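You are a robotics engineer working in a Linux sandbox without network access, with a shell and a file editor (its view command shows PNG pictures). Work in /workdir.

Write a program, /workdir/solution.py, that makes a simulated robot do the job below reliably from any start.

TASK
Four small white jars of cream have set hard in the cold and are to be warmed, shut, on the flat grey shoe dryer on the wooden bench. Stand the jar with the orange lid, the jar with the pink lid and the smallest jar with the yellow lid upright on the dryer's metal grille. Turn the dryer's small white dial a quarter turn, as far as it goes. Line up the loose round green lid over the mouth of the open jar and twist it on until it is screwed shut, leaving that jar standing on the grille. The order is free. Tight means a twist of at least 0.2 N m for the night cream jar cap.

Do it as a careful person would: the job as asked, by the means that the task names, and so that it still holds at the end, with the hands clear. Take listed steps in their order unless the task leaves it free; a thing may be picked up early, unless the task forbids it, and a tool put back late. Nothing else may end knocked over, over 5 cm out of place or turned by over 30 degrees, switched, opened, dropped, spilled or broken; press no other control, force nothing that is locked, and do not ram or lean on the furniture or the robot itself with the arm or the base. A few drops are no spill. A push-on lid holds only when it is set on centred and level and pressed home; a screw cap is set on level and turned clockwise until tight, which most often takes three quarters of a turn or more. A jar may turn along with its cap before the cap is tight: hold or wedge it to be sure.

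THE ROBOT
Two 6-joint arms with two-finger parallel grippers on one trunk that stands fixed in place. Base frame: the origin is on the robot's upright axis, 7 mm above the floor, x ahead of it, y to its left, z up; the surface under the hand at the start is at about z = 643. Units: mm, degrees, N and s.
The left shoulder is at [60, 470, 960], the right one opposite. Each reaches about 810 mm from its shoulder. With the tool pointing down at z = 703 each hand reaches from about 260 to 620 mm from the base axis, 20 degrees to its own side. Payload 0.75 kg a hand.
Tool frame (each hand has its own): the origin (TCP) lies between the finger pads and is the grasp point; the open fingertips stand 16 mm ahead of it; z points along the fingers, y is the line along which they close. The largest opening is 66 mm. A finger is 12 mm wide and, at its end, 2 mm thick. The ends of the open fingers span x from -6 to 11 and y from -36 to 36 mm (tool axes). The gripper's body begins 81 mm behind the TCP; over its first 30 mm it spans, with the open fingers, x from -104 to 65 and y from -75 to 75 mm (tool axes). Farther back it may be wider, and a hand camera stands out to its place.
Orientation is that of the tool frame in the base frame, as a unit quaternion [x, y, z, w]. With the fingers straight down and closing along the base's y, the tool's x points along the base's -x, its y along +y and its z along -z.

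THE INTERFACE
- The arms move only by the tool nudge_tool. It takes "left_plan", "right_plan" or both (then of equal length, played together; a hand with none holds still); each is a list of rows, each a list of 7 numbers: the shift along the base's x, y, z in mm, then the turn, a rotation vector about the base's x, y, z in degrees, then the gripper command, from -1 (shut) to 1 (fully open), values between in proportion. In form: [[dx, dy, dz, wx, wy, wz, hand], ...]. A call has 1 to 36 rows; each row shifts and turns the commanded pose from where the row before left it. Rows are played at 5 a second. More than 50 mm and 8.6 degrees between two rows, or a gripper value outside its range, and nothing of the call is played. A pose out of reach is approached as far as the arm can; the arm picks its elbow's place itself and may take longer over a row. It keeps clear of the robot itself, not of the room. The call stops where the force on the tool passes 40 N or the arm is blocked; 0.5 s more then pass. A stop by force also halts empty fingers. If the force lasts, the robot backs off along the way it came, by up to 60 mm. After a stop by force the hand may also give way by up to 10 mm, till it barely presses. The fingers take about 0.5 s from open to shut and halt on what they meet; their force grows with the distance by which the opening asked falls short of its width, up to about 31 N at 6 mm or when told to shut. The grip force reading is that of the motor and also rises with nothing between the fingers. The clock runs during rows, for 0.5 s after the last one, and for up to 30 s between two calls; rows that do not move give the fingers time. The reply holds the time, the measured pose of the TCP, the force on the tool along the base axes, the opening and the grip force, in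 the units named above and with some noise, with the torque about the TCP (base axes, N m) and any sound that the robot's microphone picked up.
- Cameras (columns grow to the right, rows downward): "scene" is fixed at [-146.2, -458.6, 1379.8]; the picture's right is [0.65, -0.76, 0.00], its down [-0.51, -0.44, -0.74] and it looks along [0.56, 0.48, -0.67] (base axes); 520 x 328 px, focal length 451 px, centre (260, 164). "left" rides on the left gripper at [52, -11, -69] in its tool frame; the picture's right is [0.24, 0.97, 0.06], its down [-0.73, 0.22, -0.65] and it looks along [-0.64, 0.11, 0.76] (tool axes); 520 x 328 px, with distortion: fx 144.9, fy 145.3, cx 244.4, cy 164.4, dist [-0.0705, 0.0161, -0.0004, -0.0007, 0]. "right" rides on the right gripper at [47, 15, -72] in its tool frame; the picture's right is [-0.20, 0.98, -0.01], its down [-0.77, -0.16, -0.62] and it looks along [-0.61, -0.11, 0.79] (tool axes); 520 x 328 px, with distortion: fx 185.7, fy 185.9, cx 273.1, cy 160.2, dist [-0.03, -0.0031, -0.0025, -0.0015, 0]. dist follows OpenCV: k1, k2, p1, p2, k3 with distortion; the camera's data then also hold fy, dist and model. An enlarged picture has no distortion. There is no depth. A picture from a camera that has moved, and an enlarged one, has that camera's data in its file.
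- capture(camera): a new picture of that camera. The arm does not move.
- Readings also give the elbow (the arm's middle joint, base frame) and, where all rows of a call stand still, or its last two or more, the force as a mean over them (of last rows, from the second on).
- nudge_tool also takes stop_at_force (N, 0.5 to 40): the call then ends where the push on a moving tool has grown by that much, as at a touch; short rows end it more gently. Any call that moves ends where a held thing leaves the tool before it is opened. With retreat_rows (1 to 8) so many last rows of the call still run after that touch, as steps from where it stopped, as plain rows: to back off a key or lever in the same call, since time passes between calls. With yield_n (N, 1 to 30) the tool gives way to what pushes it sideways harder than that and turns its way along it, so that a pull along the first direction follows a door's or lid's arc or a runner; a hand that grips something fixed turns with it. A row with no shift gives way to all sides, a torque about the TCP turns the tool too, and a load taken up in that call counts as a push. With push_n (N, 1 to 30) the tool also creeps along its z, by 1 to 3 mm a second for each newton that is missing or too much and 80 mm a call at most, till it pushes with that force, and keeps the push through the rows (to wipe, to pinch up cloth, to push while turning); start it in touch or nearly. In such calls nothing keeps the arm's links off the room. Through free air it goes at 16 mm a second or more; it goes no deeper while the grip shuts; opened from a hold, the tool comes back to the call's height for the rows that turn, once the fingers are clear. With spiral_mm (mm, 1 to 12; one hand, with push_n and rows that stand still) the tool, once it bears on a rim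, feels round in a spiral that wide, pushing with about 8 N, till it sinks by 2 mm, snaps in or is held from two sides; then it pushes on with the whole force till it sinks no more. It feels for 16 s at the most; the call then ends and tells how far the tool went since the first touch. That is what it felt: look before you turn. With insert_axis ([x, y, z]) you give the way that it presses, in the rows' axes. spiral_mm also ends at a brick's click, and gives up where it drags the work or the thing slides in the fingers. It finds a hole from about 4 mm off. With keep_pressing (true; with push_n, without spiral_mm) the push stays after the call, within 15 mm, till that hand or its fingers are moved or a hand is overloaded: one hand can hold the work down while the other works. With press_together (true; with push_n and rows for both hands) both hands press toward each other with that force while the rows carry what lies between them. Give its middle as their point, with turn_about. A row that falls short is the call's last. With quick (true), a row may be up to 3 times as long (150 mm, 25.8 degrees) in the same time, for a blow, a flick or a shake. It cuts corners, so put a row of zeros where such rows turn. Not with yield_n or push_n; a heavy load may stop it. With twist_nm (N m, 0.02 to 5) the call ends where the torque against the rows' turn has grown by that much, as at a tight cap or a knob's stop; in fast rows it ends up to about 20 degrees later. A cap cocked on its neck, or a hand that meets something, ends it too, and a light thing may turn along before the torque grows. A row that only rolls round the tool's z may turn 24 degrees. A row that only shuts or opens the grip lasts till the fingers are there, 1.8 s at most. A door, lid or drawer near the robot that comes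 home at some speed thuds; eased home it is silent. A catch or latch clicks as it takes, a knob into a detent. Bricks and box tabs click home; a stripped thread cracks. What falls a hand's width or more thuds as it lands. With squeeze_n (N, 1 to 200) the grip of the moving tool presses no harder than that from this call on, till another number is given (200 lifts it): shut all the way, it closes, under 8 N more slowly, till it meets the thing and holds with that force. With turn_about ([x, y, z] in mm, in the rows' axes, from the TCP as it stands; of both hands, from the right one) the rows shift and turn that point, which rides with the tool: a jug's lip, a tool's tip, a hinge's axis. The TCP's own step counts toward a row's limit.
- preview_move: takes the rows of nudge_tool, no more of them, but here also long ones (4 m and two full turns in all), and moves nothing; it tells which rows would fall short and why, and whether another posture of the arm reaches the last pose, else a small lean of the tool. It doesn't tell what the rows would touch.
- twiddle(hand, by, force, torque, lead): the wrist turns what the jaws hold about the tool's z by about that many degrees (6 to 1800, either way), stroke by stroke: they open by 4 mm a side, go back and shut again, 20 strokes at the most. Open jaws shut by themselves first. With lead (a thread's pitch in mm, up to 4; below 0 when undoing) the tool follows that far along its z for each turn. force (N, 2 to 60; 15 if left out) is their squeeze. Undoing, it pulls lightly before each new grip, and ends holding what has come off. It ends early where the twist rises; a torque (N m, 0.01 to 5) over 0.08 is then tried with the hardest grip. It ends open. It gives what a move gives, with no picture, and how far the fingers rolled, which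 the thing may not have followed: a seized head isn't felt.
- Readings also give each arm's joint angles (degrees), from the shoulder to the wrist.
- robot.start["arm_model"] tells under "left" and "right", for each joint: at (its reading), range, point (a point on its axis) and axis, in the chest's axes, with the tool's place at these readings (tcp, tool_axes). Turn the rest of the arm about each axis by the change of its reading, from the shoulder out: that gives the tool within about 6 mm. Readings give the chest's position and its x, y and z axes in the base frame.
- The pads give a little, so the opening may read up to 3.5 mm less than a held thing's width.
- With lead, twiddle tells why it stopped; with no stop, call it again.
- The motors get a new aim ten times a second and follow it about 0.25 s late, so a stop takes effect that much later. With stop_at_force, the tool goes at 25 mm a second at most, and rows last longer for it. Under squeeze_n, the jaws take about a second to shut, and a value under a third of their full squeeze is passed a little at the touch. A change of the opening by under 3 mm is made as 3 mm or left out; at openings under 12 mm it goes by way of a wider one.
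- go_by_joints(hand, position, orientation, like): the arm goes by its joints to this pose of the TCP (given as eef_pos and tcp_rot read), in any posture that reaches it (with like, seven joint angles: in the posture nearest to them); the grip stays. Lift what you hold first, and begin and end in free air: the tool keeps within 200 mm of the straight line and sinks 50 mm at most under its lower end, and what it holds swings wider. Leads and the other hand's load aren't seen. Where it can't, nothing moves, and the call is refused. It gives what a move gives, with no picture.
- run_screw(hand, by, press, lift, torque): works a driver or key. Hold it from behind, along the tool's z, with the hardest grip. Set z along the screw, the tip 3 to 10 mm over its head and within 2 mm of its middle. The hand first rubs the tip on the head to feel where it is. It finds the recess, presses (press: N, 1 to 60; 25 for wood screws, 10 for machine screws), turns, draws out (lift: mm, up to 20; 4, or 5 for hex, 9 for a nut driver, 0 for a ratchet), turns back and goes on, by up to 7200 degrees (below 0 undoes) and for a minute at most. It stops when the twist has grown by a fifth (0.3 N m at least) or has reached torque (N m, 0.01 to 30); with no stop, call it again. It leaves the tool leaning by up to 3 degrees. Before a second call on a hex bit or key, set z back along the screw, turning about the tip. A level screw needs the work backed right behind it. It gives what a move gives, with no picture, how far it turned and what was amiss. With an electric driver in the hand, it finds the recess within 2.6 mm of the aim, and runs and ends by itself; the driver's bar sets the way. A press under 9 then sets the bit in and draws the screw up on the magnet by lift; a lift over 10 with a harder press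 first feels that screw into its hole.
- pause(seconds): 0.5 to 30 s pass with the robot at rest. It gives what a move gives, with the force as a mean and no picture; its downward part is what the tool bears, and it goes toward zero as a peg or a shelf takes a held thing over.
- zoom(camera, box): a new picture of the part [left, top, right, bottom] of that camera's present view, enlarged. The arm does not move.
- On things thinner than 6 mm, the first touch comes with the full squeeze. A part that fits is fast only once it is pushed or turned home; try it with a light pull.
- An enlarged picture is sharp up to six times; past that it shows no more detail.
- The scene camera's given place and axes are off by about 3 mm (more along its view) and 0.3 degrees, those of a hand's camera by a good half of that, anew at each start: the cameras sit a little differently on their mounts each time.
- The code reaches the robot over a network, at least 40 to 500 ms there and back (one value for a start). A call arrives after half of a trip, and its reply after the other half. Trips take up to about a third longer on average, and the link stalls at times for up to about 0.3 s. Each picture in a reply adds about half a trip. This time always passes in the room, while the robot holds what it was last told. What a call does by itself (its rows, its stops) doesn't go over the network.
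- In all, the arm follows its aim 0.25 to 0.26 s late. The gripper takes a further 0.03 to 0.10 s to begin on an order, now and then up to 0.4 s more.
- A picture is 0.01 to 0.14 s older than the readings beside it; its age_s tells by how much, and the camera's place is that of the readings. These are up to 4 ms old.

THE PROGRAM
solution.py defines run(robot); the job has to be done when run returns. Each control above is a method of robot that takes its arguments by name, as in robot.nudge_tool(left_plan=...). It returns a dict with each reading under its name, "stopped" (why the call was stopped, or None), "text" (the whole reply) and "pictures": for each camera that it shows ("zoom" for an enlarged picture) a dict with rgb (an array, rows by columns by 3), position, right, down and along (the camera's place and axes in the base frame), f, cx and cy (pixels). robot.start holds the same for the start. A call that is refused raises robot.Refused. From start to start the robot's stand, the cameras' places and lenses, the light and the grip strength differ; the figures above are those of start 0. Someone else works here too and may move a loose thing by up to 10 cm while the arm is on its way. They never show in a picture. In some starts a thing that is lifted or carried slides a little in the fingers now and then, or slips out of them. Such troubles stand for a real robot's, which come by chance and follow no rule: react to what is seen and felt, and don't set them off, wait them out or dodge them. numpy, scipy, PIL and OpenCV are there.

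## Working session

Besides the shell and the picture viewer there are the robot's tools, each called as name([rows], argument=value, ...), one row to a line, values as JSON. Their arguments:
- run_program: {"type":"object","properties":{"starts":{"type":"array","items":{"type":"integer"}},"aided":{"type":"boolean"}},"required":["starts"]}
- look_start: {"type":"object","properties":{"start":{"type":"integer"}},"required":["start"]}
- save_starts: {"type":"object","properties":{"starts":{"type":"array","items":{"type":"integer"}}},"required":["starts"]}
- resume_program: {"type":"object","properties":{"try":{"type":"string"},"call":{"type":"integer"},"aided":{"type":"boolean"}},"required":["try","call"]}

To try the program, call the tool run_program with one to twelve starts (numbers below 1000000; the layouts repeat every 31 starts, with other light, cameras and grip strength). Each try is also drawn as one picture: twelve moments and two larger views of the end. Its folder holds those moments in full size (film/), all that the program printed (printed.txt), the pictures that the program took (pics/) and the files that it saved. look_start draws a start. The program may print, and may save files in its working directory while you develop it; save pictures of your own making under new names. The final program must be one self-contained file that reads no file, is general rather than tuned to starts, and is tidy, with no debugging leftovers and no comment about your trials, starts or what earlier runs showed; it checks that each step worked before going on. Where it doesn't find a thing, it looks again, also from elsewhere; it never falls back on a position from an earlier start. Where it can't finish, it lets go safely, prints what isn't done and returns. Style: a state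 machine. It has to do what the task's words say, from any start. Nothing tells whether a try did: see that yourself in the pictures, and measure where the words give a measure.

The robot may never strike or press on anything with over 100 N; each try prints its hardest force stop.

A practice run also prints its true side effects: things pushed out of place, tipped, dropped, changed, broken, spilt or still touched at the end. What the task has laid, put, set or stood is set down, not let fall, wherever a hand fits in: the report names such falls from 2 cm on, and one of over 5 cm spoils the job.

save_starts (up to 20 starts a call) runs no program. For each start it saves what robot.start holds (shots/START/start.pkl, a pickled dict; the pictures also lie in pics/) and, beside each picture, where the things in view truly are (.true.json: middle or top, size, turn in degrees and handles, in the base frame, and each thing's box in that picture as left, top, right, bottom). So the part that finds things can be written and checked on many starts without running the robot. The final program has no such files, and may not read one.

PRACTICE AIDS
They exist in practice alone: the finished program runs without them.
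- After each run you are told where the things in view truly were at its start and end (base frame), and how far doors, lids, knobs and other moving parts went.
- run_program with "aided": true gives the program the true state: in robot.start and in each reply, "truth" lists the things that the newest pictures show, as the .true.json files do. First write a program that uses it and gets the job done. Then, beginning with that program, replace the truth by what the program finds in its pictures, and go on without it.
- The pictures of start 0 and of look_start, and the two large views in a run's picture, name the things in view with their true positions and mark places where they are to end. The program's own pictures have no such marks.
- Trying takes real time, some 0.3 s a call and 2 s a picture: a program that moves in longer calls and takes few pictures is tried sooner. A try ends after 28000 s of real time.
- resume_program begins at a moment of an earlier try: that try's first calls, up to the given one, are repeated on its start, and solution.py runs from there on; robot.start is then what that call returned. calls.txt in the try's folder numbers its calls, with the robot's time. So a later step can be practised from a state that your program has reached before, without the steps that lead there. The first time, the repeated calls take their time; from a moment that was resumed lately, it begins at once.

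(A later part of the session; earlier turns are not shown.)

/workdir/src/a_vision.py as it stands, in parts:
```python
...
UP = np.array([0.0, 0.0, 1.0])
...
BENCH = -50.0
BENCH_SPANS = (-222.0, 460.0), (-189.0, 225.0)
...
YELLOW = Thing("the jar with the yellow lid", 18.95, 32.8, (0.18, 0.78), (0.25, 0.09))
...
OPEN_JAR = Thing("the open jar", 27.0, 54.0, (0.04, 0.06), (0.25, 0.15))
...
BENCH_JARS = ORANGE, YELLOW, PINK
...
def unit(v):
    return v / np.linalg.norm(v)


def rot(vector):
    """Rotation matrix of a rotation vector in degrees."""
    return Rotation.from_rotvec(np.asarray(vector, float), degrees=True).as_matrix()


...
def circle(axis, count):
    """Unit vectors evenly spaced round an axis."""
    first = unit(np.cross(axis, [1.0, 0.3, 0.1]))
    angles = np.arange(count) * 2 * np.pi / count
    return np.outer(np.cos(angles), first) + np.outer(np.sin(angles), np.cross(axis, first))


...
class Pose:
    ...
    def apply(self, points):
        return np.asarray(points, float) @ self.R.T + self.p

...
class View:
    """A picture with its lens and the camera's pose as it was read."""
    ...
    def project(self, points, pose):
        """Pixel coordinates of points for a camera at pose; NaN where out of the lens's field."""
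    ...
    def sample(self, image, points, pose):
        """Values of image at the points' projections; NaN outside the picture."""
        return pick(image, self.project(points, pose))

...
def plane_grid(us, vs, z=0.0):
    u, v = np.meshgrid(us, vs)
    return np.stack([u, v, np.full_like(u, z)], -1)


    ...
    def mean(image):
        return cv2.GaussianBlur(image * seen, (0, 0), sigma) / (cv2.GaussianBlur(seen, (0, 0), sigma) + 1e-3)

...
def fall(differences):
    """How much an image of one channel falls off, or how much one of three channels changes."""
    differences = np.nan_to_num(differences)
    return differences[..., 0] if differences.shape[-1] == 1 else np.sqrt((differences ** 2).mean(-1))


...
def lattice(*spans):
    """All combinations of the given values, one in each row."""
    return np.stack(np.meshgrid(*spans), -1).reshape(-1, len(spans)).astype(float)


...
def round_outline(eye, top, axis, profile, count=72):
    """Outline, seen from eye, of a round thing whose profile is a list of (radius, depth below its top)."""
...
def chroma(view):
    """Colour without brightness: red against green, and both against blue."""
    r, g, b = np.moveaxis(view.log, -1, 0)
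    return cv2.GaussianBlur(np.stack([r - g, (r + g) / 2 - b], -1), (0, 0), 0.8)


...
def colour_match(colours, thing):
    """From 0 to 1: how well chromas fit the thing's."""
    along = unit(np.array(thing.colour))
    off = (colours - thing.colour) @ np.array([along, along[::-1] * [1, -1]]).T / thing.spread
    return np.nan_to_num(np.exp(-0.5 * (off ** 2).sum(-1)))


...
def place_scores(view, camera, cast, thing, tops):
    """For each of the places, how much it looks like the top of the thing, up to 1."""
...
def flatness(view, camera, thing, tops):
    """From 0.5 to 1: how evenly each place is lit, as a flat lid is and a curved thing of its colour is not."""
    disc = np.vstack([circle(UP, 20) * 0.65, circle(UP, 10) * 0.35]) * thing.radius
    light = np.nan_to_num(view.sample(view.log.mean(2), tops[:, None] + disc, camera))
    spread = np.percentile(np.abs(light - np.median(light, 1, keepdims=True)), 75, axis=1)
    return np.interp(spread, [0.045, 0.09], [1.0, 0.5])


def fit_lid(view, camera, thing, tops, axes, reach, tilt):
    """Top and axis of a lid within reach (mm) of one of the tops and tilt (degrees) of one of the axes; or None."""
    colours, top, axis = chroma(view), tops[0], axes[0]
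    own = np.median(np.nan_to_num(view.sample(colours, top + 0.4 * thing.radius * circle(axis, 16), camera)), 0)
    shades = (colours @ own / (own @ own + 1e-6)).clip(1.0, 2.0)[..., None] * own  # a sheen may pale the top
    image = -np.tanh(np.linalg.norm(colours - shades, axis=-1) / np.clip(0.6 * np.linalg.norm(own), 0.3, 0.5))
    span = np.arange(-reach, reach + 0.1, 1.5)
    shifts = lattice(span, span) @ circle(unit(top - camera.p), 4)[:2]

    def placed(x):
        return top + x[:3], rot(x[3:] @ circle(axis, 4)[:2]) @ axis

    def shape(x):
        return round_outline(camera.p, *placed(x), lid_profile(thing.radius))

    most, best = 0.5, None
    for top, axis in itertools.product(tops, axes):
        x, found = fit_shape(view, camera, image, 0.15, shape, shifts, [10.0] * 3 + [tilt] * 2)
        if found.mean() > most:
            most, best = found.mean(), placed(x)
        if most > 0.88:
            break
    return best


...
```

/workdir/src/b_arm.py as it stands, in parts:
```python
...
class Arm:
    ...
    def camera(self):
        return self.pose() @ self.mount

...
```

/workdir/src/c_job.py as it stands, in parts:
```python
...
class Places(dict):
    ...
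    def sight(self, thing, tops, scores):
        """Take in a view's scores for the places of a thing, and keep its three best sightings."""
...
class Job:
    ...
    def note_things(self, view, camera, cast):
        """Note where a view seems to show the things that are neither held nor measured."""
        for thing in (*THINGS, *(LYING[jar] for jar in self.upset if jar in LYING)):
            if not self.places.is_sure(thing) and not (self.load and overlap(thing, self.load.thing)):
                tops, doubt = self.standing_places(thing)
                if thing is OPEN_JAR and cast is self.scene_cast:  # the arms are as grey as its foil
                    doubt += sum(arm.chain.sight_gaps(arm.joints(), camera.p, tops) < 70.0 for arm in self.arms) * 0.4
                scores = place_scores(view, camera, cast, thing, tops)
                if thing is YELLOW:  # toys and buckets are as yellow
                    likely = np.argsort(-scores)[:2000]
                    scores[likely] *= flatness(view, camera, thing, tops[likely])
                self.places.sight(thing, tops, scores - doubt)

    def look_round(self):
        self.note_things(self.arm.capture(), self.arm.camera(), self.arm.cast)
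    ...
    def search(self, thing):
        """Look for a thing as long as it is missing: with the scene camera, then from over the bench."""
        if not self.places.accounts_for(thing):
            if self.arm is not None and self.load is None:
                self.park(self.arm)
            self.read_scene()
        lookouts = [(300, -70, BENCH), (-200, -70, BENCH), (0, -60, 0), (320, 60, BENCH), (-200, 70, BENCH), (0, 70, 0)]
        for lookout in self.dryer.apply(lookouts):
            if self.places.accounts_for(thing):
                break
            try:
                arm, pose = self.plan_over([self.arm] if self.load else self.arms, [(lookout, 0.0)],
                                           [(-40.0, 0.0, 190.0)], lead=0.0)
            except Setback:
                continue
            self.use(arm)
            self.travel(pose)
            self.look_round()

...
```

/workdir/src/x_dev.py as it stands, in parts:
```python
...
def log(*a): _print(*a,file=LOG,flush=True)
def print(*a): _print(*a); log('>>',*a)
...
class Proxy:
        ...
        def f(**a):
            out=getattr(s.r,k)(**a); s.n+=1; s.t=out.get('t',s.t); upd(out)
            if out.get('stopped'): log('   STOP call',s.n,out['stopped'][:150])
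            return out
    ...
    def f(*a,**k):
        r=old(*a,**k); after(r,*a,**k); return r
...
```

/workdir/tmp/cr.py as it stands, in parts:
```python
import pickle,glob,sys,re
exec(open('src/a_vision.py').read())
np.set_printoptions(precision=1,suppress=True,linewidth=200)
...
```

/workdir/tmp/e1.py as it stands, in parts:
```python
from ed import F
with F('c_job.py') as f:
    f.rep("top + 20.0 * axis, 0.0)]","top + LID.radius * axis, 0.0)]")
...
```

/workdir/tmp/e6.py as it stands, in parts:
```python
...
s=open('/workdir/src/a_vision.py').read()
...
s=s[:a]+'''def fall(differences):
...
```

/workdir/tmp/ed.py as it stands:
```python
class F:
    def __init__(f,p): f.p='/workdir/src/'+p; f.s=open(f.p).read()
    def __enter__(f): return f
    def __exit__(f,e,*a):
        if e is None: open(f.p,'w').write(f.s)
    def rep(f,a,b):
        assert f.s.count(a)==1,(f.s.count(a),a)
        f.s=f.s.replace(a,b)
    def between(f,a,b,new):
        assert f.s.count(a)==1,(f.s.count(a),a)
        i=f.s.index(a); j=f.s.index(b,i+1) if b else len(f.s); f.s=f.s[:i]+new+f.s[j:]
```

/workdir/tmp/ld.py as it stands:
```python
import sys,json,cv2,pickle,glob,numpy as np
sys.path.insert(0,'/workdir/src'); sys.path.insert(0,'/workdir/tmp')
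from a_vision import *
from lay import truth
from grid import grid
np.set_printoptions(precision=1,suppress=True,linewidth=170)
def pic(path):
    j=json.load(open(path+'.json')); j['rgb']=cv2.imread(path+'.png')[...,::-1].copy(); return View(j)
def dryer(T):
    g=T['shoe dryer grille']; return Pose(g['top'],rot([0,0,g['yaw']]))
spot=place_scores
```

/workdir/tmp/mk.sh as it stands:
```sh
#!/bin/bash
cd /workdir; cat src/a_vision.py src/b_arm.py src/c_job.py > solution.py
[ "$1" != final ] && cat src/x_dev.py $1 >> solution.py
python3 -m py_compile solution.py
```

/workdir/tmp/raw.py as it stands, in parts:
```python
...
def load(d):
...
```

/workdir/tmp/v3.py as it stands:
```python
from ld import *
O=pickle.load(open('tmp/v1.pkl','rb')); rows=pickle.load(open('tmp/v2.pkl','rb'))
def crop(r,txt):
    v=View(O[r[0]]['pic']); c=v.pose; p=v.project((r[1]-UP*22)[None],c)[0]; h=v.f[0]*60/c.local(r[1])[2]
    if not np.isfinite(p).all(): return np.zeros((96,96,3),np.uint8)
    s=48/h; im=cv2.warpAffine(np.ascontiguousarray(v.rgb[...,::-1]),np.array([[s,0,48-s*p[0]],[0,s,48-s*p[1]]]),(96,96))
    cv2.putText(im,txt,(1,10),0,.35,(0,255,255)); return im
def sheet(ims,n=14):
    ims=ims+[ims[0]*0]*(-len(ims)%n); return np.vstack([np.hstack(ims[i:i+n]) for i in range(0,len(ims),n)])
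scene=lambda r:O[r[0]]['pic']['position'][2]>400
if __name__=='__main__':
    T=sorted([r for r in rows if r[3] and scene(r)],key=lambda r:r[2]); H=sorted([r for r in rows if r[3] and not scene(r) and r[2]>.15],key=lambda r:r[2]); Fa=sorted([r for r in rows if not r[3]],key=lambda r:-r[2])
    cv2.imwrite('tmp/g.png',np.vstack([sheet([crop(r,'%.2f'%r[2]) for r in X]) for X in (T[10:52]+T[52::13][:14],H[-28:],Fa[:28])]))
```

View /workdir/tmp/g.png

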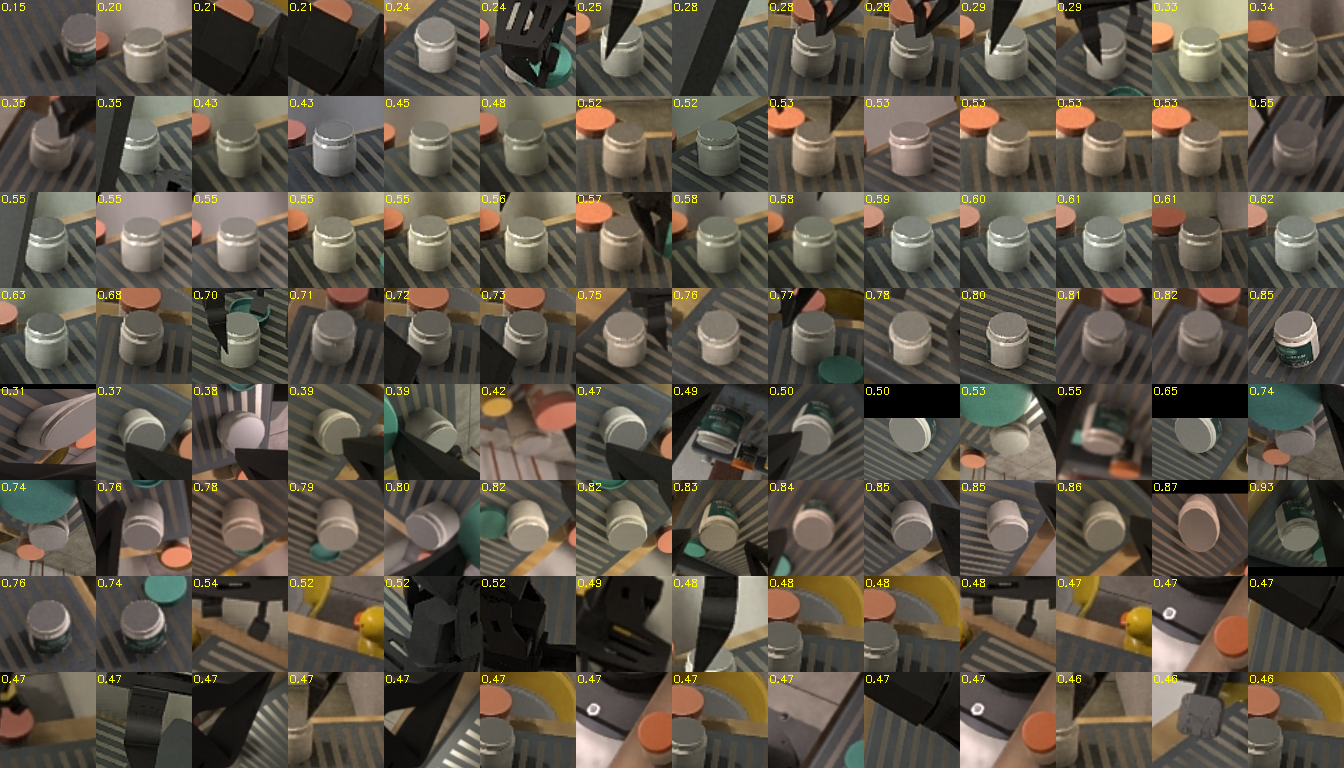

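```bash
cd /workdir && cat > tmp/v4.py <<'E'
from v3 import *
import warnings; warnings.simplefilter('ignore')
np.set_printoptions(precision=2)
from itertools import groupby
F=[]
for k,g in groupby(rows,key=lambda r:r[0]):
    o=O[k]; v=View(o['pic']); c=v.pose; col=chroma(v)-o['cast'].astype(np.float32); img=cv2.GaussianBlur(v.log,(0,0),.7); light=img.mean(2)
    span=np.arange(-120.,121,5); gr=v.sample(light,plane_grid(span,span),c)
    ref=np.nanpercentile(gr,60) if np.isfinite(gr).sum()>50 else np.nan; med=np.median(light)
    for r in g:
        top=r[1]; to=unit((c.p-top)*[1,1,0]); ang=np.arange(-70,71,14.)
        ring=rot(np.outer(ang,UP))@to
        band=np.array([top+ring*R-UP*d for R,d in((25.5,2),(26,5),(26,8),(27,12),(27,15))])
        L=v.sample(light,band,c); C=v.sample(col,band,c)
        foil=np.median(v.sample(light,top+10*circle(UP,8),c)); fc=np.median(v.sample(col,top+10*circle(UP,8),c),0)
        pin=round_outline(c.p,top,UP,[(22,2),(23.5,14),(23.5,51)],32)[0]; pout=round_outline(c.p,top,UP,[(30,-2),(31,12),(31,57)],32)[0]
        d=v.sample(img,pin,c)-v.sample(img,pout,c)
        body=np.array([top+ring*27-UP*dd for dd in(22,29,36,43)]); B=v.sample(img,body,c)
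        F.append([r[3],scene(r),r[2],np.nanmedian(L)-ref,np.nanmedian(L)-med,np.nanmedian(L)-foil,np.tanh(fall(d)/.15).mean(),np.tanh(np.nan_to_num(d[:,2])/.15).mean(),
           np.nan_to_num(np.exp(-.5*(np.linalg.norm(C-fc,axis=-1)/.1)**2)).mean(),colour_match(C,OPEN_JAR).mean(),np.nan_to_num(np.exp(-.5*(np.diff(L,axis=1)/.15)**2)).mean(),np.nan_to_num(np.exp(-.5*(np.diff(B.mean(-1),axis=0)/.1)**2)).mean(),np.nan_to_num(np.tanh((L-foil+.3)/.2).clip(0)).mean()])
F=np.array(F,float); np.save('tmp/v4.npy',F)
names='score neck-grille neck-med neck-foil sil silblue colsame colgrey ringsmooth bodysmooth notdarker'.split()
for j,n in enumerate(names):
    print(n)
    for nm,m in (('T scene',(F[:,0]==1)&(F[:,1]==1)&(F[:,2]>.3)),('T hand',(F[:,0]==1)&(F[:,1]==0)&(F[:,2]>.35)),('false',(F[:,0]==0)&(F[:,2]>.25)&(F[:,2]<.7))):
        print('   ',nm,np.nanpercentile(F[m,2+j],[0,2,10,25,50,75,90,98,100]))
E
python3 tmp/v4.py
```

```text
score
    T scene [0.33 0.43 0.56 0.69 0.74 0.8  0.83 0.86 0.9 ]
    T hand [0.37 0.37 0.39 0.5  0.74 0.83 0.86 0.9  0.93]
    false [0.25 0.25 0.27 0.28 0.31 0.35 0.4  0.46 0.54]
neck-grille
    T scene [0.16 0.19 0.26 0.35 0.46 0.54 0.62 0.73 1.01]
    T hand [-0.05  0.01  0.14  0.26  0.46  0.55  0.66  0.69  0.69]
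    false [-1.47 -1.2  -1.01 -0.75 -0.24  0.04  0.26  0.42  1.22]
neck-med
    T scene [-0.11  0.02  0.17  0.33  0.53  0.69  0.79  0.9   1.  ]
    T hand [0.05 0.16 0.32 0.42 0.59 0.65 0.71 0.77 0.77]
    false [-2.06 -1.13 -0.95 -0.65 -0.21  0.08  0.32  0.54  0.91]
neck-foil
    T scene [-0.28 -0.18 -0.09  0.08  0.17  0.26  0.33  0.4   0.52]
    T hand [-0.54 -0.54 -0.34 -0.23  0.14  0.22  0.31  0.41  0.45]
    false [-1.62 -0.81 -0.43 -0.22 -0.03  0.18  0.48  0.79  1.42]
sil
    T scene [0.62 0.66 0.78 0.83 0.89 0.93 0.95 0.99 1.  ]
    T hand [0.49 0.52 0.59 0.76 0.83 0.91 0.95 0.96 0.97]
    false [0.22 0.38 0.46 0.53 0.62 0.71 0.78 0.86 0.94]
silblue
    T scene [0.01 0.11 0.28 0.49 0.72 0.9  0.95 0.99 1.  ]
    T hand [0.14 0.17 0.31 0.43 0.64 0.81 0.92 0.98 0.98]
    false [-0.86 -0.75 -0.57 -0.3  -0.08  0.15  0.32  0.46  0.76]
colsame
    T scene [0.6  0.73 0.84 0.88 0.9  0.93 0.95 0.96 0.97]
    T hand [0.33 0.42 0.57 0.71 0.89 0.93 0.95 0.97 0.98]
    false [0.01 0.05 0.17 0.34 0.59 0.81 0.91 0.97 1.  ]
colgrey
    T scene [0.84 0.9  0.96 0.97 0.98 0.99 0.99 0.99 1.  ]
    T hand [0.54 0.56 0.7  0.85 0.97 0.98 0.98 0.98 0.99]
    false [0.15 0.35 0.5  0.62 0.79 0.92 0.96 0.98 1.  ]
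ringsmooth
    T scene [0.54 0.57 0.68 0.73 0.78 0.82 0.85 0.87 0.92]
    T hand [0.29 0.39 0.59 0.65 0.71 0.76 0.78 0.82 0.82]
    false [0.2  0.46 0.56 0.64 0.72 0.79 0.86 0.94 1.  ]
bodysmooth
    T scene [0.25 0.35 0.47 0.7  0.79 0.85 0.88 0.9  0.98]
    T hand [0.19 0.22 0.43 0.53 0.74 0.84 0.87 0.91 0.91]
    false [0.09 0.19 0.37 0.51 0.67 0.81 0.89 0.97 0.99]
notdarker
    T scene [0.34 0.53 0.63 0.75 0.88 0.94 0.97 0.98 0.99]
    T hand [0.1  0.14 0.21 0.39 0.75 0.84 0.93 0.96 0.99]
    false [0.   0.03 0.16 0.42 0.74 0.92 0.97 0.99 1.  ]
```

```bash
cd /workdir && cat > tmp/v5.py <<'E'
import numpy as np
np.set_printoptions(precision=2,suppress=True,linewidth=200)
F=np.nan_to_num(np.load('tmp/v4.npy')); tr,sc,s,ng,nm,nf,sil,sb,cs,cg,rs,bs,nd=F.T
def show(name,x):
    print(name)
    for n,m in (('T scene',(tr==1)&(sc==1)&(s>.19)),('T hand',(tr==1)&(sc==0)&(s>.3)),('F scene',(tr==0)&(sc==1)&(s<.7)),('F hand',(tr==0)&(sc==0)&(s<.7))):
        print('  ',n,np.histogram(x[m],[-1,.15,.2,.25,.3,.35,.4,.5,.6,2])[0])
show('plain',s)
show('sb',s*np.interp(sb,[0,.4],[.4,1]))
show('sb+nm',s*np.interp(sb+nm,[0.1,.7],[.4,1]))
show('sb+nm cg',s*np.interp(sb+nm,[0.1,.7],[.4,1])*cg)
show('sb+nm cg 1.2',s*np.interp(sb+nm,[0.1,1.0],[.4,1.2])*cg)
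show('sb cg',s*np.interp(sb,[0,.5],[.4,1])*cg)
show('sb+nm sil cg',s*np.interp(sb+nm,[0.1,.7],[.4,1])*cg*(sil/.85).clip(0,1))
E
python3 tmp/v5.py
```

```text
plain
   T scene [  0   0   6   5   3   1   4  18 183]
   T hand [ 0  0  0  0  1  4  3  4 16]
   F scene [  0   4 138 289 237 177 101   4   0]
   F hand [  0   7  46 215 191  35  10   0   0]
sb
   T scene [  5   0   5   7   4   3   8  16 172]
   T hand [ 1  0  0  1  1  5  2  2 16]
   F scene [533 194  92  61  20  18  31   1   0]
   F hand [330  73  43  38  12   6   2   0   0]
sb+nm
   T scene [  4   1   3   4   2   1   7  22 176]
   T hand [ 1  0  0  0  1  4  2  4 16]
   F scene [627 188  61  32  16  20   5   1   0]
   F hand [371  47  35  30  13   4   4   0   0]
sb+nm cg
   T scene [  4   2   2   4   3   0   8  25 172]
   T hand [ 1  0  0  0  3  5  5  1 13]
   F scene [803 100  24  15   7   0   1   0   0]
   F hand [414  58  18   7   4   1   2   0   0]
sb+nm cg 1.2
   T scene [  4   1   4   1   3   3   7  12 185]
   T hand [ 1  0  0  1  1  4  5  3 13]
   F scene [814  94  19  12   6   3   1   1   0]
   F hand [424  51  16   5   4   2   1   1   0]
sb cg
   T scene [  5   2   5   7   4   1  12  23 161]
   T hand [ 1  0  1  2  1  7  2  1 13]
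   F scene [737 127  58  16   6   5   1   0   0]
   F hand [404  66  19  11   1   1   2   0   0]
sb+nm sil cg
   T scene [  5   1   3   6   4   2  12  20 167]
   T hand [ 1  0  2  3  2  4  3  0 13]
   F scene [889  37  16   6   1   0   1   0   0]
   F hand [471  24   2   2   5   0   0   0   0]
```

```bash
cd /workdir/tmp && python3 - <<'E'
from ed import F
with F('a_vision.py') as f:
    f.rep('''def fit_lid(view''','''def paleness(view, camera, cast, tops):
    """From 0 to 1: how clearly a pale, colourless body of the open jar's size stands under each place."""
    around, blue = circle(UP, 32), cv2.GaussianBlur(view.log[..., 2], (0, 0), 0.7)
    near_side = ((camera.p - tops) @ around.T > OPEN_JAR.radius)[..., None]

    def ring(image, radius, far_depth, near_depth):
        points = tops[:, None] + around * radius - UP * np.where(near_side, near_depth, far_depth)
        return view.sample(image, points, camera)

    steps = np.nan_to_num(np.tanh((ring(blue, 23.0, 2.0, 51.0) - ring(blue, 31.0, 0.0, 57.0)) / 0.15))
    light = np.median(np.nan_to_num(ring(blue, 24.0, 2.0, 10.0) - np.median(blue)), 1)
    grey = colour_match(ring(chroma(view), 24.0, 2.0, 12.0) - cast, OPEN_JAR).mean(1)
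    return np.interp(steps.mean(1) + light, [0.1, 0.7], [0.4, 1.0]) * (np.abs(steps).mean(1) / 0.8).clip(0, 1) * grey


def fit_lid(view''')
E
cd /workdir; cat > tmp/v6.py <<'E'
from ld import *
O=pickle.load(open('tmp/v1.pkl','rb'))
places = lattice(*(np.arange(*span, 3.0) for span in BENCH_SPANS), [0.0])
on = (np.abs(places[:, 0] - 35.0) < 185.0) & (np.abs(places[:, 1]) < 160.0)
places[:, 2] = np.where(on, 0.0, BENCH) + 54
ok=~on | (places[:, 0] < 150.0 - 0.8 * 27); places=places[ok]; on=on[ok]
import os
if os.path.exists('tmp/v6.npy'): S=np.load('tmp/v6.npy')
else:
    S=np.array([place_scores(v,v.pose,o['cast'],OPEN_JAR,places) for o in O for v in [View(o['pic'])]],np.float32); np.save('tmp/v6.npy',S)
rows=[]
for k,o in enumerate(O):
    v=View(o['pic']); c=v.pose; s=S[k].copy()
    l=np.flatnonzero(s>.25); s0=s.copy(); s[s<=.25]=0
    if len(l): s[l]*=paleness(v,c,o['cast'],places[l])
    near=np.linalg.norm(places-o['top'],axis=1)<10
    cands=[]
    if near.any() and s0[near].max()>.25:
        i=np.flatnonzero(near)[s[near].argmax()]; cands.append((i,s[i],True))
    px=v.project(places,c); tp=v.project(o['top'][None],c)[0]
    rad=v.f[0]*27/np.linalg.norm(o['top']-c.p)
    t=s.copy(); t[np.linalg.norm(places-o['top'],axis=1)<35]=0
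    t[np.nan_to_num(np.linalg.norm(px-tp,axis=1),nan=1e4)<rad*.8]=0
    for _ in range(4):
        i=t.argmax()
        if t[i]<.15: break
        cands.append((i,s[i],False)); t[np.linalg.norm(places-places[i],axis=1)<35]=0
    rows+=[(k,places[i],sc,tr) for i,sc,tr in cands]
pickle.dump(rows,open('tmp/v2.pkl','wb')); print(len(rows),(S>.25).sum(1).max())
for scene in (True,False):
  for tr in (True,False):
    x=[r[2] for r in rows if r[3]==tr and (O[r[0]]['pic']['position'][2]>400)==scene]
    print(scene,tr,len(x),np.histogram(x,[-1,.15,.2,.25,.3,.35,.4,.5,.6,2])[0])
E
time python3 tmp/v6.py; sed -i 's/T\[10:52\]+T\[52::13\]\[:14\],H\[-28:\]/T[:28],H[:14]/' tmp/v3.py; python3 tmp/v3.py
```

```text
504 244
True True 214 [  1   0   1   8   3   4  20  16 161]
True False 160 [  0 105  42   5   3   2   2   0   1]
False True 29 [ 1  1  0  2  4  3  5  0 13]
False False 101 [ 0 70 18  7  5  1  0  0  0]
real	2m1.235s
user	1m50.792s
sys	0m11.437s
```

View /workdir/tmp/g.png

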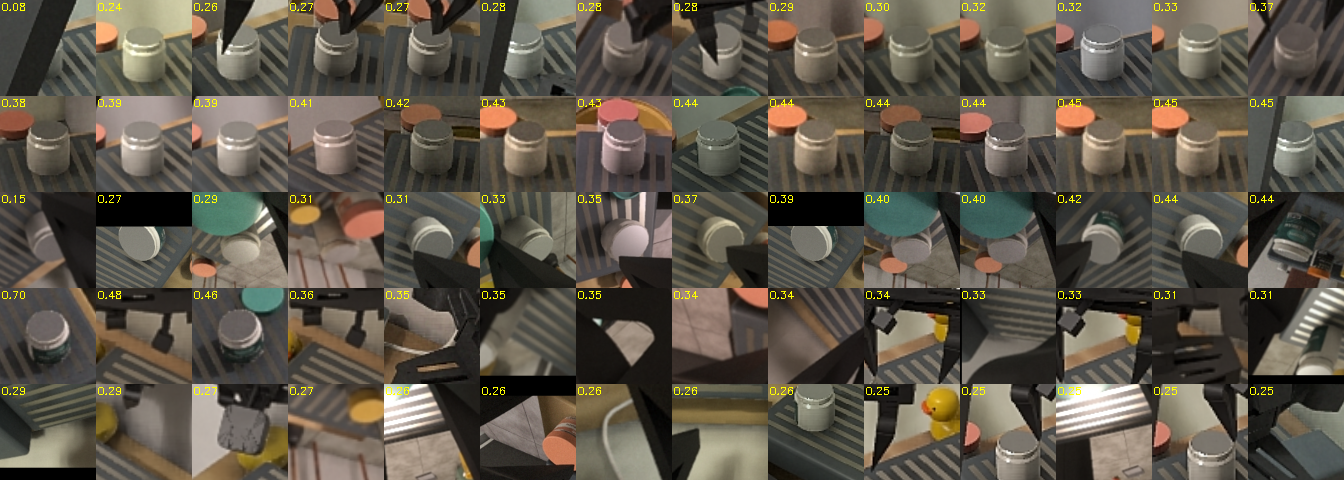

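```bash
cd /workdir/tmp && python3 - <<'E'
from ed import F
with F('c_job.py') as f:
    f.between('''                if thing is OPEN_JAR and cast is self.scene_cast''','''                self.places.sight(thing''','''                scores = place_scores(view, camera, cast, thing, tops)
                likely = np.argsort(-scores)[:2000]
                if thing is OPEN_JAR:  # the arms and the floor are as grey as its foil
                    scores[likely] *= paleness(view, camera, cast, tops[likely])
                elif thing is YELLOW:  # toys and buckets are as yellow
                    scores[likely] *= flatness(view, camera, thing, tops[likely])
''')
    f.rep('''        for lookout in self.dryer.apply(lookouts):''','''        lookouts.sort(key=lambda lookout: lookout[2] == BENCH and thing not in BENCH_JARS)
        for lookout in self.dryer.apply(lookouts):''')
E
cd /workdir; grep -n "def note_things" -A36 src/c_job.py; cat tmp/ed.py
```

```text
431:    def note_things(self, view, camera, cast):
432-        """Note where a view seems to show the things that are neither held nor measured."""
433-        for thing in (*THINGS, *(LYING[jar] for jar in self.upset if jar in LYING)):
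434-            if not self.places.is_sure(thing) and not (self.load and overlap(thing, self.load.thing)):
435-                tops, doubt = self.standing_places(thing)
436-                scores = place_scores(view, camera, cast, thing, tops)
437-                likely = np.argsort(-scores)[:2000]
438-                if thing is OPEN_JAR:  # the arms and the floor are as grey as its foil
439-                    scores[likely] *= paleness(view, camera, cast, tops[likely])
440-                elif thing is YELLOW:  # toys and buckets are as yellow
441-                    scores[likely] *= flatness(view, camera, thing, tops[likely])
442-                self.places.sight(thing, tops, scores - doubt)
443-
444-    def look_round(self):
445-        self.note_things(self.arm.capture(), self.arm.camera(), self.arm.cast)
446-        self.read_scene()
447-
448-    def search(self, thing):
449-        """Look for a thing as long as it is missing: with the scene camera, then from over the bench."""
450-        if not self.places.accounts_for(thing):
451-            if self.arm is not None and self.load is None:
452-                self.park(self.arm)
453-            self.read_scene()
454-        lookouts = [(300, -70, BENCH), (-200, -70, BENCH), (0, -60, 0), (320, 60, BENCH), (-200, 70, BENCH), (0, 70, 0)]
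455-        lookouts.sort(key=lambda lookout: lookout[2] == BENCH and thing not in BENCH_JARS)
456-        for lookout in self.dryer.apply(lookouts):
457-            if self.places.accounts_for(thing):
458-                break
459-            try:
460-                arm, pose = self.plan_over([self.arm] if self.load else self.arms, [(lookout, 0.0)],
461-                                           [(-40.0, 0.0, 190.0)], lead=0.0)
462-            except Setback:
463-                continue
464-            self.use(arm)
465-            self.travel(pose)
466-            self.look_round()
467-
class F:
    def __init__(f,p): f.p='/workdir/src/'+p; f.s=open(f.p).read()
    def __enter__(f): return f
    def __exit__(f,e,*a):
        if e is None: open(f.p,'w').write(f.s)
    def rep(f,a,b):
        assert f.s.count(a)==1,(f.s.count(a),a)
        f.s=f.s.replace(a,b)
    def between(f,a,b,new):
        assert f.s.count(a)==1,(f.s.count(a),a)
        i=f.s.index(a); j=f.s.index(b,i+1) if b else len(f.s); f.s=f.s[:i]+new+f.s[j:]
```

```bash
cd /workdir && bash tmp/mk.sh && awk 'length>120' src/[abc]*.py; cat src/b_arm.py
```

```text
# ---------------------------------------------------------------------------------- arms

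POSE_WEIGHTS = np.array([1.0, 1.0, 1.0, 4.0, 4.0, 4.0])


class Setback(Exception):
    """A step did not go as planned."""


def pose_miss(target, pose):
    """The shift and the turn from a pose to a target, weighted to be of like size."""
    return np.r_[target.p - pose.p, rotvec(target.R @ pose.R.T)] * POSE_WEIGHTS


class Chain:
    """Forward and inverse kinematics of one arm, in the base frame."""

    def __init__(self, model, chest):
        self.used = [i for i, axis in enumerate(model["axis"]) if np.linalg.norm(axis) > 0.5]
        self.at = np.array(model["at"], float)[self.used]
        self.limits = np.array(model["range"], float)[self.used]
        self.points = chest.apply(np.array(model["point"])[self.used])
        self.axes = np.array([unit(chest.R @ model["axis"][i]) for i in self.used])
        axes = Rotation.from_matrix(np.array(model["tool_axes"]).T).as_matrix()
        self.tool = chest @ Pose(model["tcp"], axes)
        self.shoulder = self.points[1]
        self.wrist = self.tool.local(self.points[4])

    def adjusted(self, offsets, frame):
        """This chain with offsets added to its joints' readings, and moved as a whole."""
        chain = copy.copy(self)
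        chain.at, chain.points, chain.axes = self.at - offsets, frame.apply(self.points), self.axes @ frame.R.T
        chain.tool, chain.shoulder = frame @ self.tool, chain.points[1]
        return chain

    def links(self, q):
        """A point on each joint's axis, the axes, and the tool's pose."""
        R, p = np.eye(3), np.zeros(3)
        points, axes = np.empty((6, 3)), np.empty((6, 3))
        for i, turn in enumerate(rot(self.axes * (q - self.at)[:, None])):
            points[i], axes[i] = R @ self.points[i] + p, R @ self.axes[i]
            R = R @ turn
            p = points[i] - R @ self.points[i]
        return points, axes, Pose(p, R) @ self.tool

    def sight_gaps(self, q, eye, points):
        """How near the arm's middle line comes to the line from the eye to each point."""
        joints, _, tool = self.links(q)
        corners = np.vstack([joints[[1, 2, 4]], tool.p]) - eye
        body = np.vstack([np.linspace(a, b, 8) for a, b in zip(corners, corners[1:])])
        sights = (points - eye) / np.linalg.norm(points - eye, axis=1, keepdims=True)
        return np.sqrt(np.abs((body ** 2).sum(1) - (sights @ body.T) ** 2).min(1))

    def forward(self, q):
        """The tool's pose and the Jacobian (mm and degrees for each degree)."""
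        points, axes, tool = self.links(q)
        return tool, np.vstack([np.radians(np.cross(axes, tool.p - points)).T, axes.T])

    def inverse(self, target, q):
        """Joint angles near q that give the target, or None where there are none."""
        for _ in range(40):
            tool, J = self.forward(q)
            miss = pose_miss(target, tool)
            if np.abs(miss).max() < 0.02:
                return q
            J = J * POSE_WEIGHTS[:, None]
            step = np.linalg.solve(J.T @ J + 0.01 * np.eye(6), J.T @ miss)
            q = q + step * min(1.0, 25.0 / np.abs(step).max())
        return None

    def margin(self, q):
        """How far the joints are from their limits, and the wrist from flipping."""
        return min(*(q - self.limits[:, 0]), *(self.limits[:, 1] - q), q[4] / 4 - 1.0, (80.0 - abs(q[3])) / 4)

    def posture(self, target):
        """The elbow-up joint angles for the target, if they are within their limits."""
        q = self.at.copy()
        q[0] += self.axes[0, 2] * wrap(heading(target.p - self.shoulder) - heading(self.tool.p - self.shoulder))
        tool = self.forward(q)[0]
        roll = rotvec((rot(swing(tool.R[:, 2], target.R[:, 2])) @ tool.R).T @ target.R)[2]
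        q[5] += roll * (self.axes[5] @ self.tool.R[:, 2])
        q = self.inverse(target, q)
        return wrap(q) if q is not None and self.margin(wrap(q)) > 0 else None


class Arm:
    """One arm: its readings, its true pose, and moves that allow for its soft joints.

    Its model gives poses as they are read and commanded, its chain as they truly are.
    """

    def __init__(self, robot, name, readings):
        self.robot, self.name, self.readings = robot, name, readings
        chest = Pose(readings["chest position"], np.array(readings["chest axes"]).T)
        self.model = self.chain = Chain(readings["arm_model"][name], chest)
        self.fixes = []
        read = self.read_pose()
        self.aim = read.moved(turn=swing(read.R[:, 2], -UP))
        self.lag, self.trim = np.zeros(6), np.zeros(6)
        self.opening = FULL_OPENING
        self.lens = View(readings["pictures"][name])
        self.mount = read.inv() @ self.lens.pose
        self.cast = self.zoom_cast = None

    def read(self, key):
        return np.array(self.readings[f"{self.name}_{key}"], float)

    def read_pose(self):
        return Pose(self.read("eef_pos"), Rotation.from_quat(self.read("tcp_rot")).as_matrix())

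    def joints(self):
        measured = self.read("joint angles")[self.model.used]
        fitted = self.model.inverse(self.read_pose(), measured)
        return measured if fitted is None else fitted

    def aimed_joints(self):
        """The joint angles that the motors strive for."""
        q = self.joints()
        aimed = self.model.inverse(self.aim, q)
        if aimed is None or np.abs(aimed - q).max() > 9.0:
            aimed = q + self.lag
            self.aim = self.model.forward(aimed)[0]
        return aimed

    def twist(self):
        """The torque with which the tool turns something clockwise."""
        return float(-self.read("moment") @ self.read_pose().R[:, 2])

    def pose(self):
        """Where the tool truly is, as far as the camera has told."""
        return self.chain.forward(self.joints())[0]

    def camera(self):
        return self.pose() @ self.mount

    def correct(self, pose):
        """Take in a true pose of the tool, and learn the joints' errors from all such poses."""
        self.fixes = [(self.joints(), pose), *self.fixes[:19]]

        def chain(x):
            return self.model.adjusted(x[:6], Pose(np.zeros(3), np.eye(3)).moved(x[6:9], UP * x[9], pose.p))

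        def residuals(x):
            trial = chain(x)
            misses = [pose_miss(seen, trial.forward(q)[0]) for q, seen in self.fixes]
            return np.r_[soften(np.ravel(misses), 1.5), x / np.r_[JOINT_ERROR, 5.0, 7.0, 6.0, 0.6]]

        learnt = chain(least_squares(residuals, np.zeros(10), max_nfev=8, method="dogbox", x_scale=20.0).x)
        self.chain = learnt.adjusted(0.0, pose @ learnt.forward(self.fixes[0][0])[0].inv())

    def azimuth(self, point):
        return heading(point - self.chain.shoulder)

    def stretch(self, pose):
        """How far the wrist is from the shoulder at a true pose."""
        return np.linalg.norm(pose.apply(self.chain.wrist) - self.chain.shoulder)

    def cramp(self, pose):
        """The cost of bringing the joints so near to their limits."""
        q = self.chain.posture(pose)
        return math.inf if q is None else max(6.0 - self.chain.margin(q), 0.0) ** 2

    def strain(self, pose):
        """The cost of reaching so far."""
        stretch = self.stretch(pose)
        return 0.4 * max(stretch - 545.0, 0.0) if stretch < 595.0 else math.inf

    def play(self, rows, **options):
        """Play rows of shift and turn with the present opening. Returns why they stopped, or None."""
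        grip = 2 * self.opening / FULL_OPENING - 1
        for i in range(0, len(rows), 36):
            plan = [[float(x) for x in row] + [grip] for row in rows[i:i + 36]]
            reply = self.robot.nudge_tool(**{f"{self.name}_plan": plan}, **options)
            self.readings.update(reply)
            if reply["stopped"]:
                self.aim, self.lag = self.read_pose(), np.zeros(6)
                return reply["stopped"]
            for row in plan:
                self.aim = self.aim.moved(row[:3], row[3:6])
        return None

    def set_opening(self, opening, **options):
        """Move the fingers; returns the opening that they come to."""
        self.opening = opening
        self.play([np.zeros(6)] * 6, **options)
        return float(self.read("width"))

    def aim_through(self, start, postures, step, **options):
        """Move the aim from one set of joint angles through the others."""
        rows, command = [], self.model.forward(start)[0]
        for q in postures:
            pose = self.model.forward(q)[0]
            row = np.r_[pose.p - command.p, rotvec(pose.R @ command.R.T)]
            parts = int(max(np.linalg.norm(row[:3]) / step, np.linalg.norm(row[3:]) / 8.5)) + 1
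            rows += [row / parts] * parts
            command = pose
        return self.play(rows, **options)

    def follow(self, postures, **options):
        """Pass through postures in free air, taking up the joints' play wherever they reverse."""
        anchor, aims = self.joints(), []
        start = self.aimed_joints()
        sag = start - anchor - self.lag
        for q in postures:
            moving = np.abs(q - anchor) > 0.08
            self.lag = np.where(moving, np.sign(q - anchor) * JOINT_PLAY, self.lag)
            anchor = np.where(moving, q, anchor)
            aims.append(q + sag + self.lag)
        return self.aim_through(start, aims, 49.0, **options)

    def line(self, poses):
        """The postures for a row of true poses, each near the one before."""
        postures = [self.joints()]
        for pose in poses:
            postures.append(self.chain.inverse(pose, postures[-1]))
            if postures[-1] is None:
                raise Setback("a pose is out of reach")
        return postures[1:]

    def glide(self, target, step=25.0, turn_step=8.0):
        """Go along a straight line to a true pose."""
        start = self.pose()
        shift, turn = target.p - start.p, rotvec(target.R @ start.R.T)
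        count = int(max(np.linalg.norm(shift) / step, np.linalg.norm(turn) / turn_step)) + 1
        shares = np.linspace(0.0, 1.0, count + 1)[1:]
        stopped = self.follow(self.line([start.moved(shift * share, turn * share) for share in shares]))
        if stopped:
            raise Setback(stopped)

    def arc(self, first, last, step=30.0):
        """Postures between two others, and the tool's true poses at them."""
        a, b = self.chain.forward(first)[0], self.chain.forward(last)[0]
        count = int(max(np.linalg.norm(a.p - b.p) / step, np.abs(last - first).max() / 7.0)) + 1
        postures = np.linspace(first, last, count + 1)
        return postures, [self.chain.forward(q)[0] for q in postures]

    def sweep(self, goal):
        """Go by the joints to a posture, in legs short enough for the sag not to add up."""
        postures, poses = self.arc(self.joints(), goal)
        legs = int(np.linalg.norm(poses[-1].p - poses[0].p) / 150.0) + 1
        for leg in np.array_split(postures[1:], legs):
            stopped = self.follow(leg)
            if stopped:
                raise Setback(stopped)

    def settle(self, target, within=1.0, tries=9):
        """Take up what is left of the way to a true pose, asking a little less with each try."""
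        for k in range(tries + 1):
            if k:
                self.glide(target, step=6.0)
            miss = pose_miss(target, self.pose()) / POSE_WEIGHTS
            if max(math.hypot(*miss[:2]), 0.7 * abs(miss[2]), math.hypot(*miss[3:])) < within + 4.0 * (k / tries) ** 2:
                return
        raise Setback("the hand does not get to its place")

    def lower(self, first, most):
        """Go straight down, by first and then in short steps, until something bears the hand."""
        start = self.pose()
        for depth in np.arange(first, most, 4.0):
            self.glide(start.moved(-UP * depth), step=3.0)
            if self.pose().p[2] > start.p[2] - depth + 3.0 or self.read("force")[2] > 13.0:
                break

    def bear(self, force, turn=0.0, hold=None):
        """Bring the push nearer to so many newtons straight down, and roll the hand clockwise by turn.

        The joints that do not push are steered toward the posture hold.
        """
        q, start = self.joints(), self.aimed_joints()
        lack = (UP * force - self.read("force")) * [0.12, 0.12, 0.7]
        change = -JOINT_GIVE * (lack @ np.degrees(self.chain.forward(q)[1][:3])) / 1000
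        if hold is not None:
            trim = 0.8 * self.trim + 0.35 * (hold - q) * (JOINT_GIVE == 0)
            change, self.trim = change + trim - self.trim, trim
        else:
            self.trim = np.zeros(6)
        change[5] = turn * (self.chain.axes[5] @ self.chain.tool.R[:, 2])
        self.lag = np.zeros(6)
        stopped = self.aim_through(start, np.linspace(start, start + change, 6)[1:], 5.0)
        if stopped:
            raise Setback(stopped)

    def capture(self):
        return capture(self.robot, self.name)

    def zoom(self, points):
        return zoom_on(self.robot, self.name, self.lens.project(points, self.camera()), self.lens)


def capture(robot, name):
    return View(robot.capture(camera=name)["pictures"][name])


def zoom_on(robot, name, px, lens):
    """An enlarged view of the part of a camera's picture round these pixels; None if they are out of it."""
    px = px[np.isfinite(px).all(1)]
    if len(px) == 0:
        return None
    size = [lens.width, lens.height]
    low, high = np.clip(px.min(0) - 4, 0, size).astype(int), np.clip(px.max(0) + 4, 0, size).astype(int)
    if (high - low).min() < 16:
        return None
    return View(robot.zoom(camera=name, box=[int(x) for x in (*low, *high)])["pictures"]["zoom"])


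# ----------------------------------------------------------------------------- clearance


def box_points(low, high, step=14.0):
    """Points all over the faces of a box."""
    spans = [np.linspace(a, b, int((b - a) / step) + 2) for a, b in zip(low, high)]
    points = np.stack(np.meshgrid(*spans), -1).reshape(-1, 3)
    return points[((points == low) | (points == high)).any(1)]


def hand_points():
    """Points on the open hand, in the tool's frame."""
    z = np.arange(FINGERTIP[2], -75.0, -7.0)
    edges = [np.interp(-z, [-16, 30, 47, 75], values) for values in FINGER_EDGES]
    fingers = [np.column_stack([x, side * y, z]) for x in edges[:2] for y in edges[2:] for side in (-1, 1)]
    return np.vstack(fingers + [box_points(low, high, 20.0) for low, high in HAND_BOXES])


def can_points(top, axis, radius, height):
    """Points round the side of a round thing."""
    rim = radius * circle(axis, 12)
    return np.vstack([top - axis * depth + rim for depth in np.linspace(0, height, 4)])


def box_gap(points, low, high):
    outside = np.maximum(low - points, points - np.array(high))
    return np.linalg.norm(outside.clip(0), axis=-1) + outside.max(-1).clip(None, 0)


def can_gap(points, top, radius):
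    outside = np.stack([np.linalg.norm((points - top)[..., :2], axis=-1) - radius, points[..., 2] - top[2]], -1)
    return np.linalg.norm(outside.clip(0), axis=-1) + outside.max(-1).clip(None, 0)


def clearances(poses, shape, dryer, cans):
    """For each pose of the hand, the least gap between its shape and the room."""
    points = np.array([pose.apply(shape) for pose in poses], np.float32)
    local = dryer.local(points).astype(np.float32)
    gaps = [box_gap(points, *PLATFORM)] + [box_gap(local, *box) for box in FIXTURES]
    gaps += [can_gap(points, top, radius) for top, radius in cans]
    return np.min([gap.min(1) for gap in gaps], 0)
```

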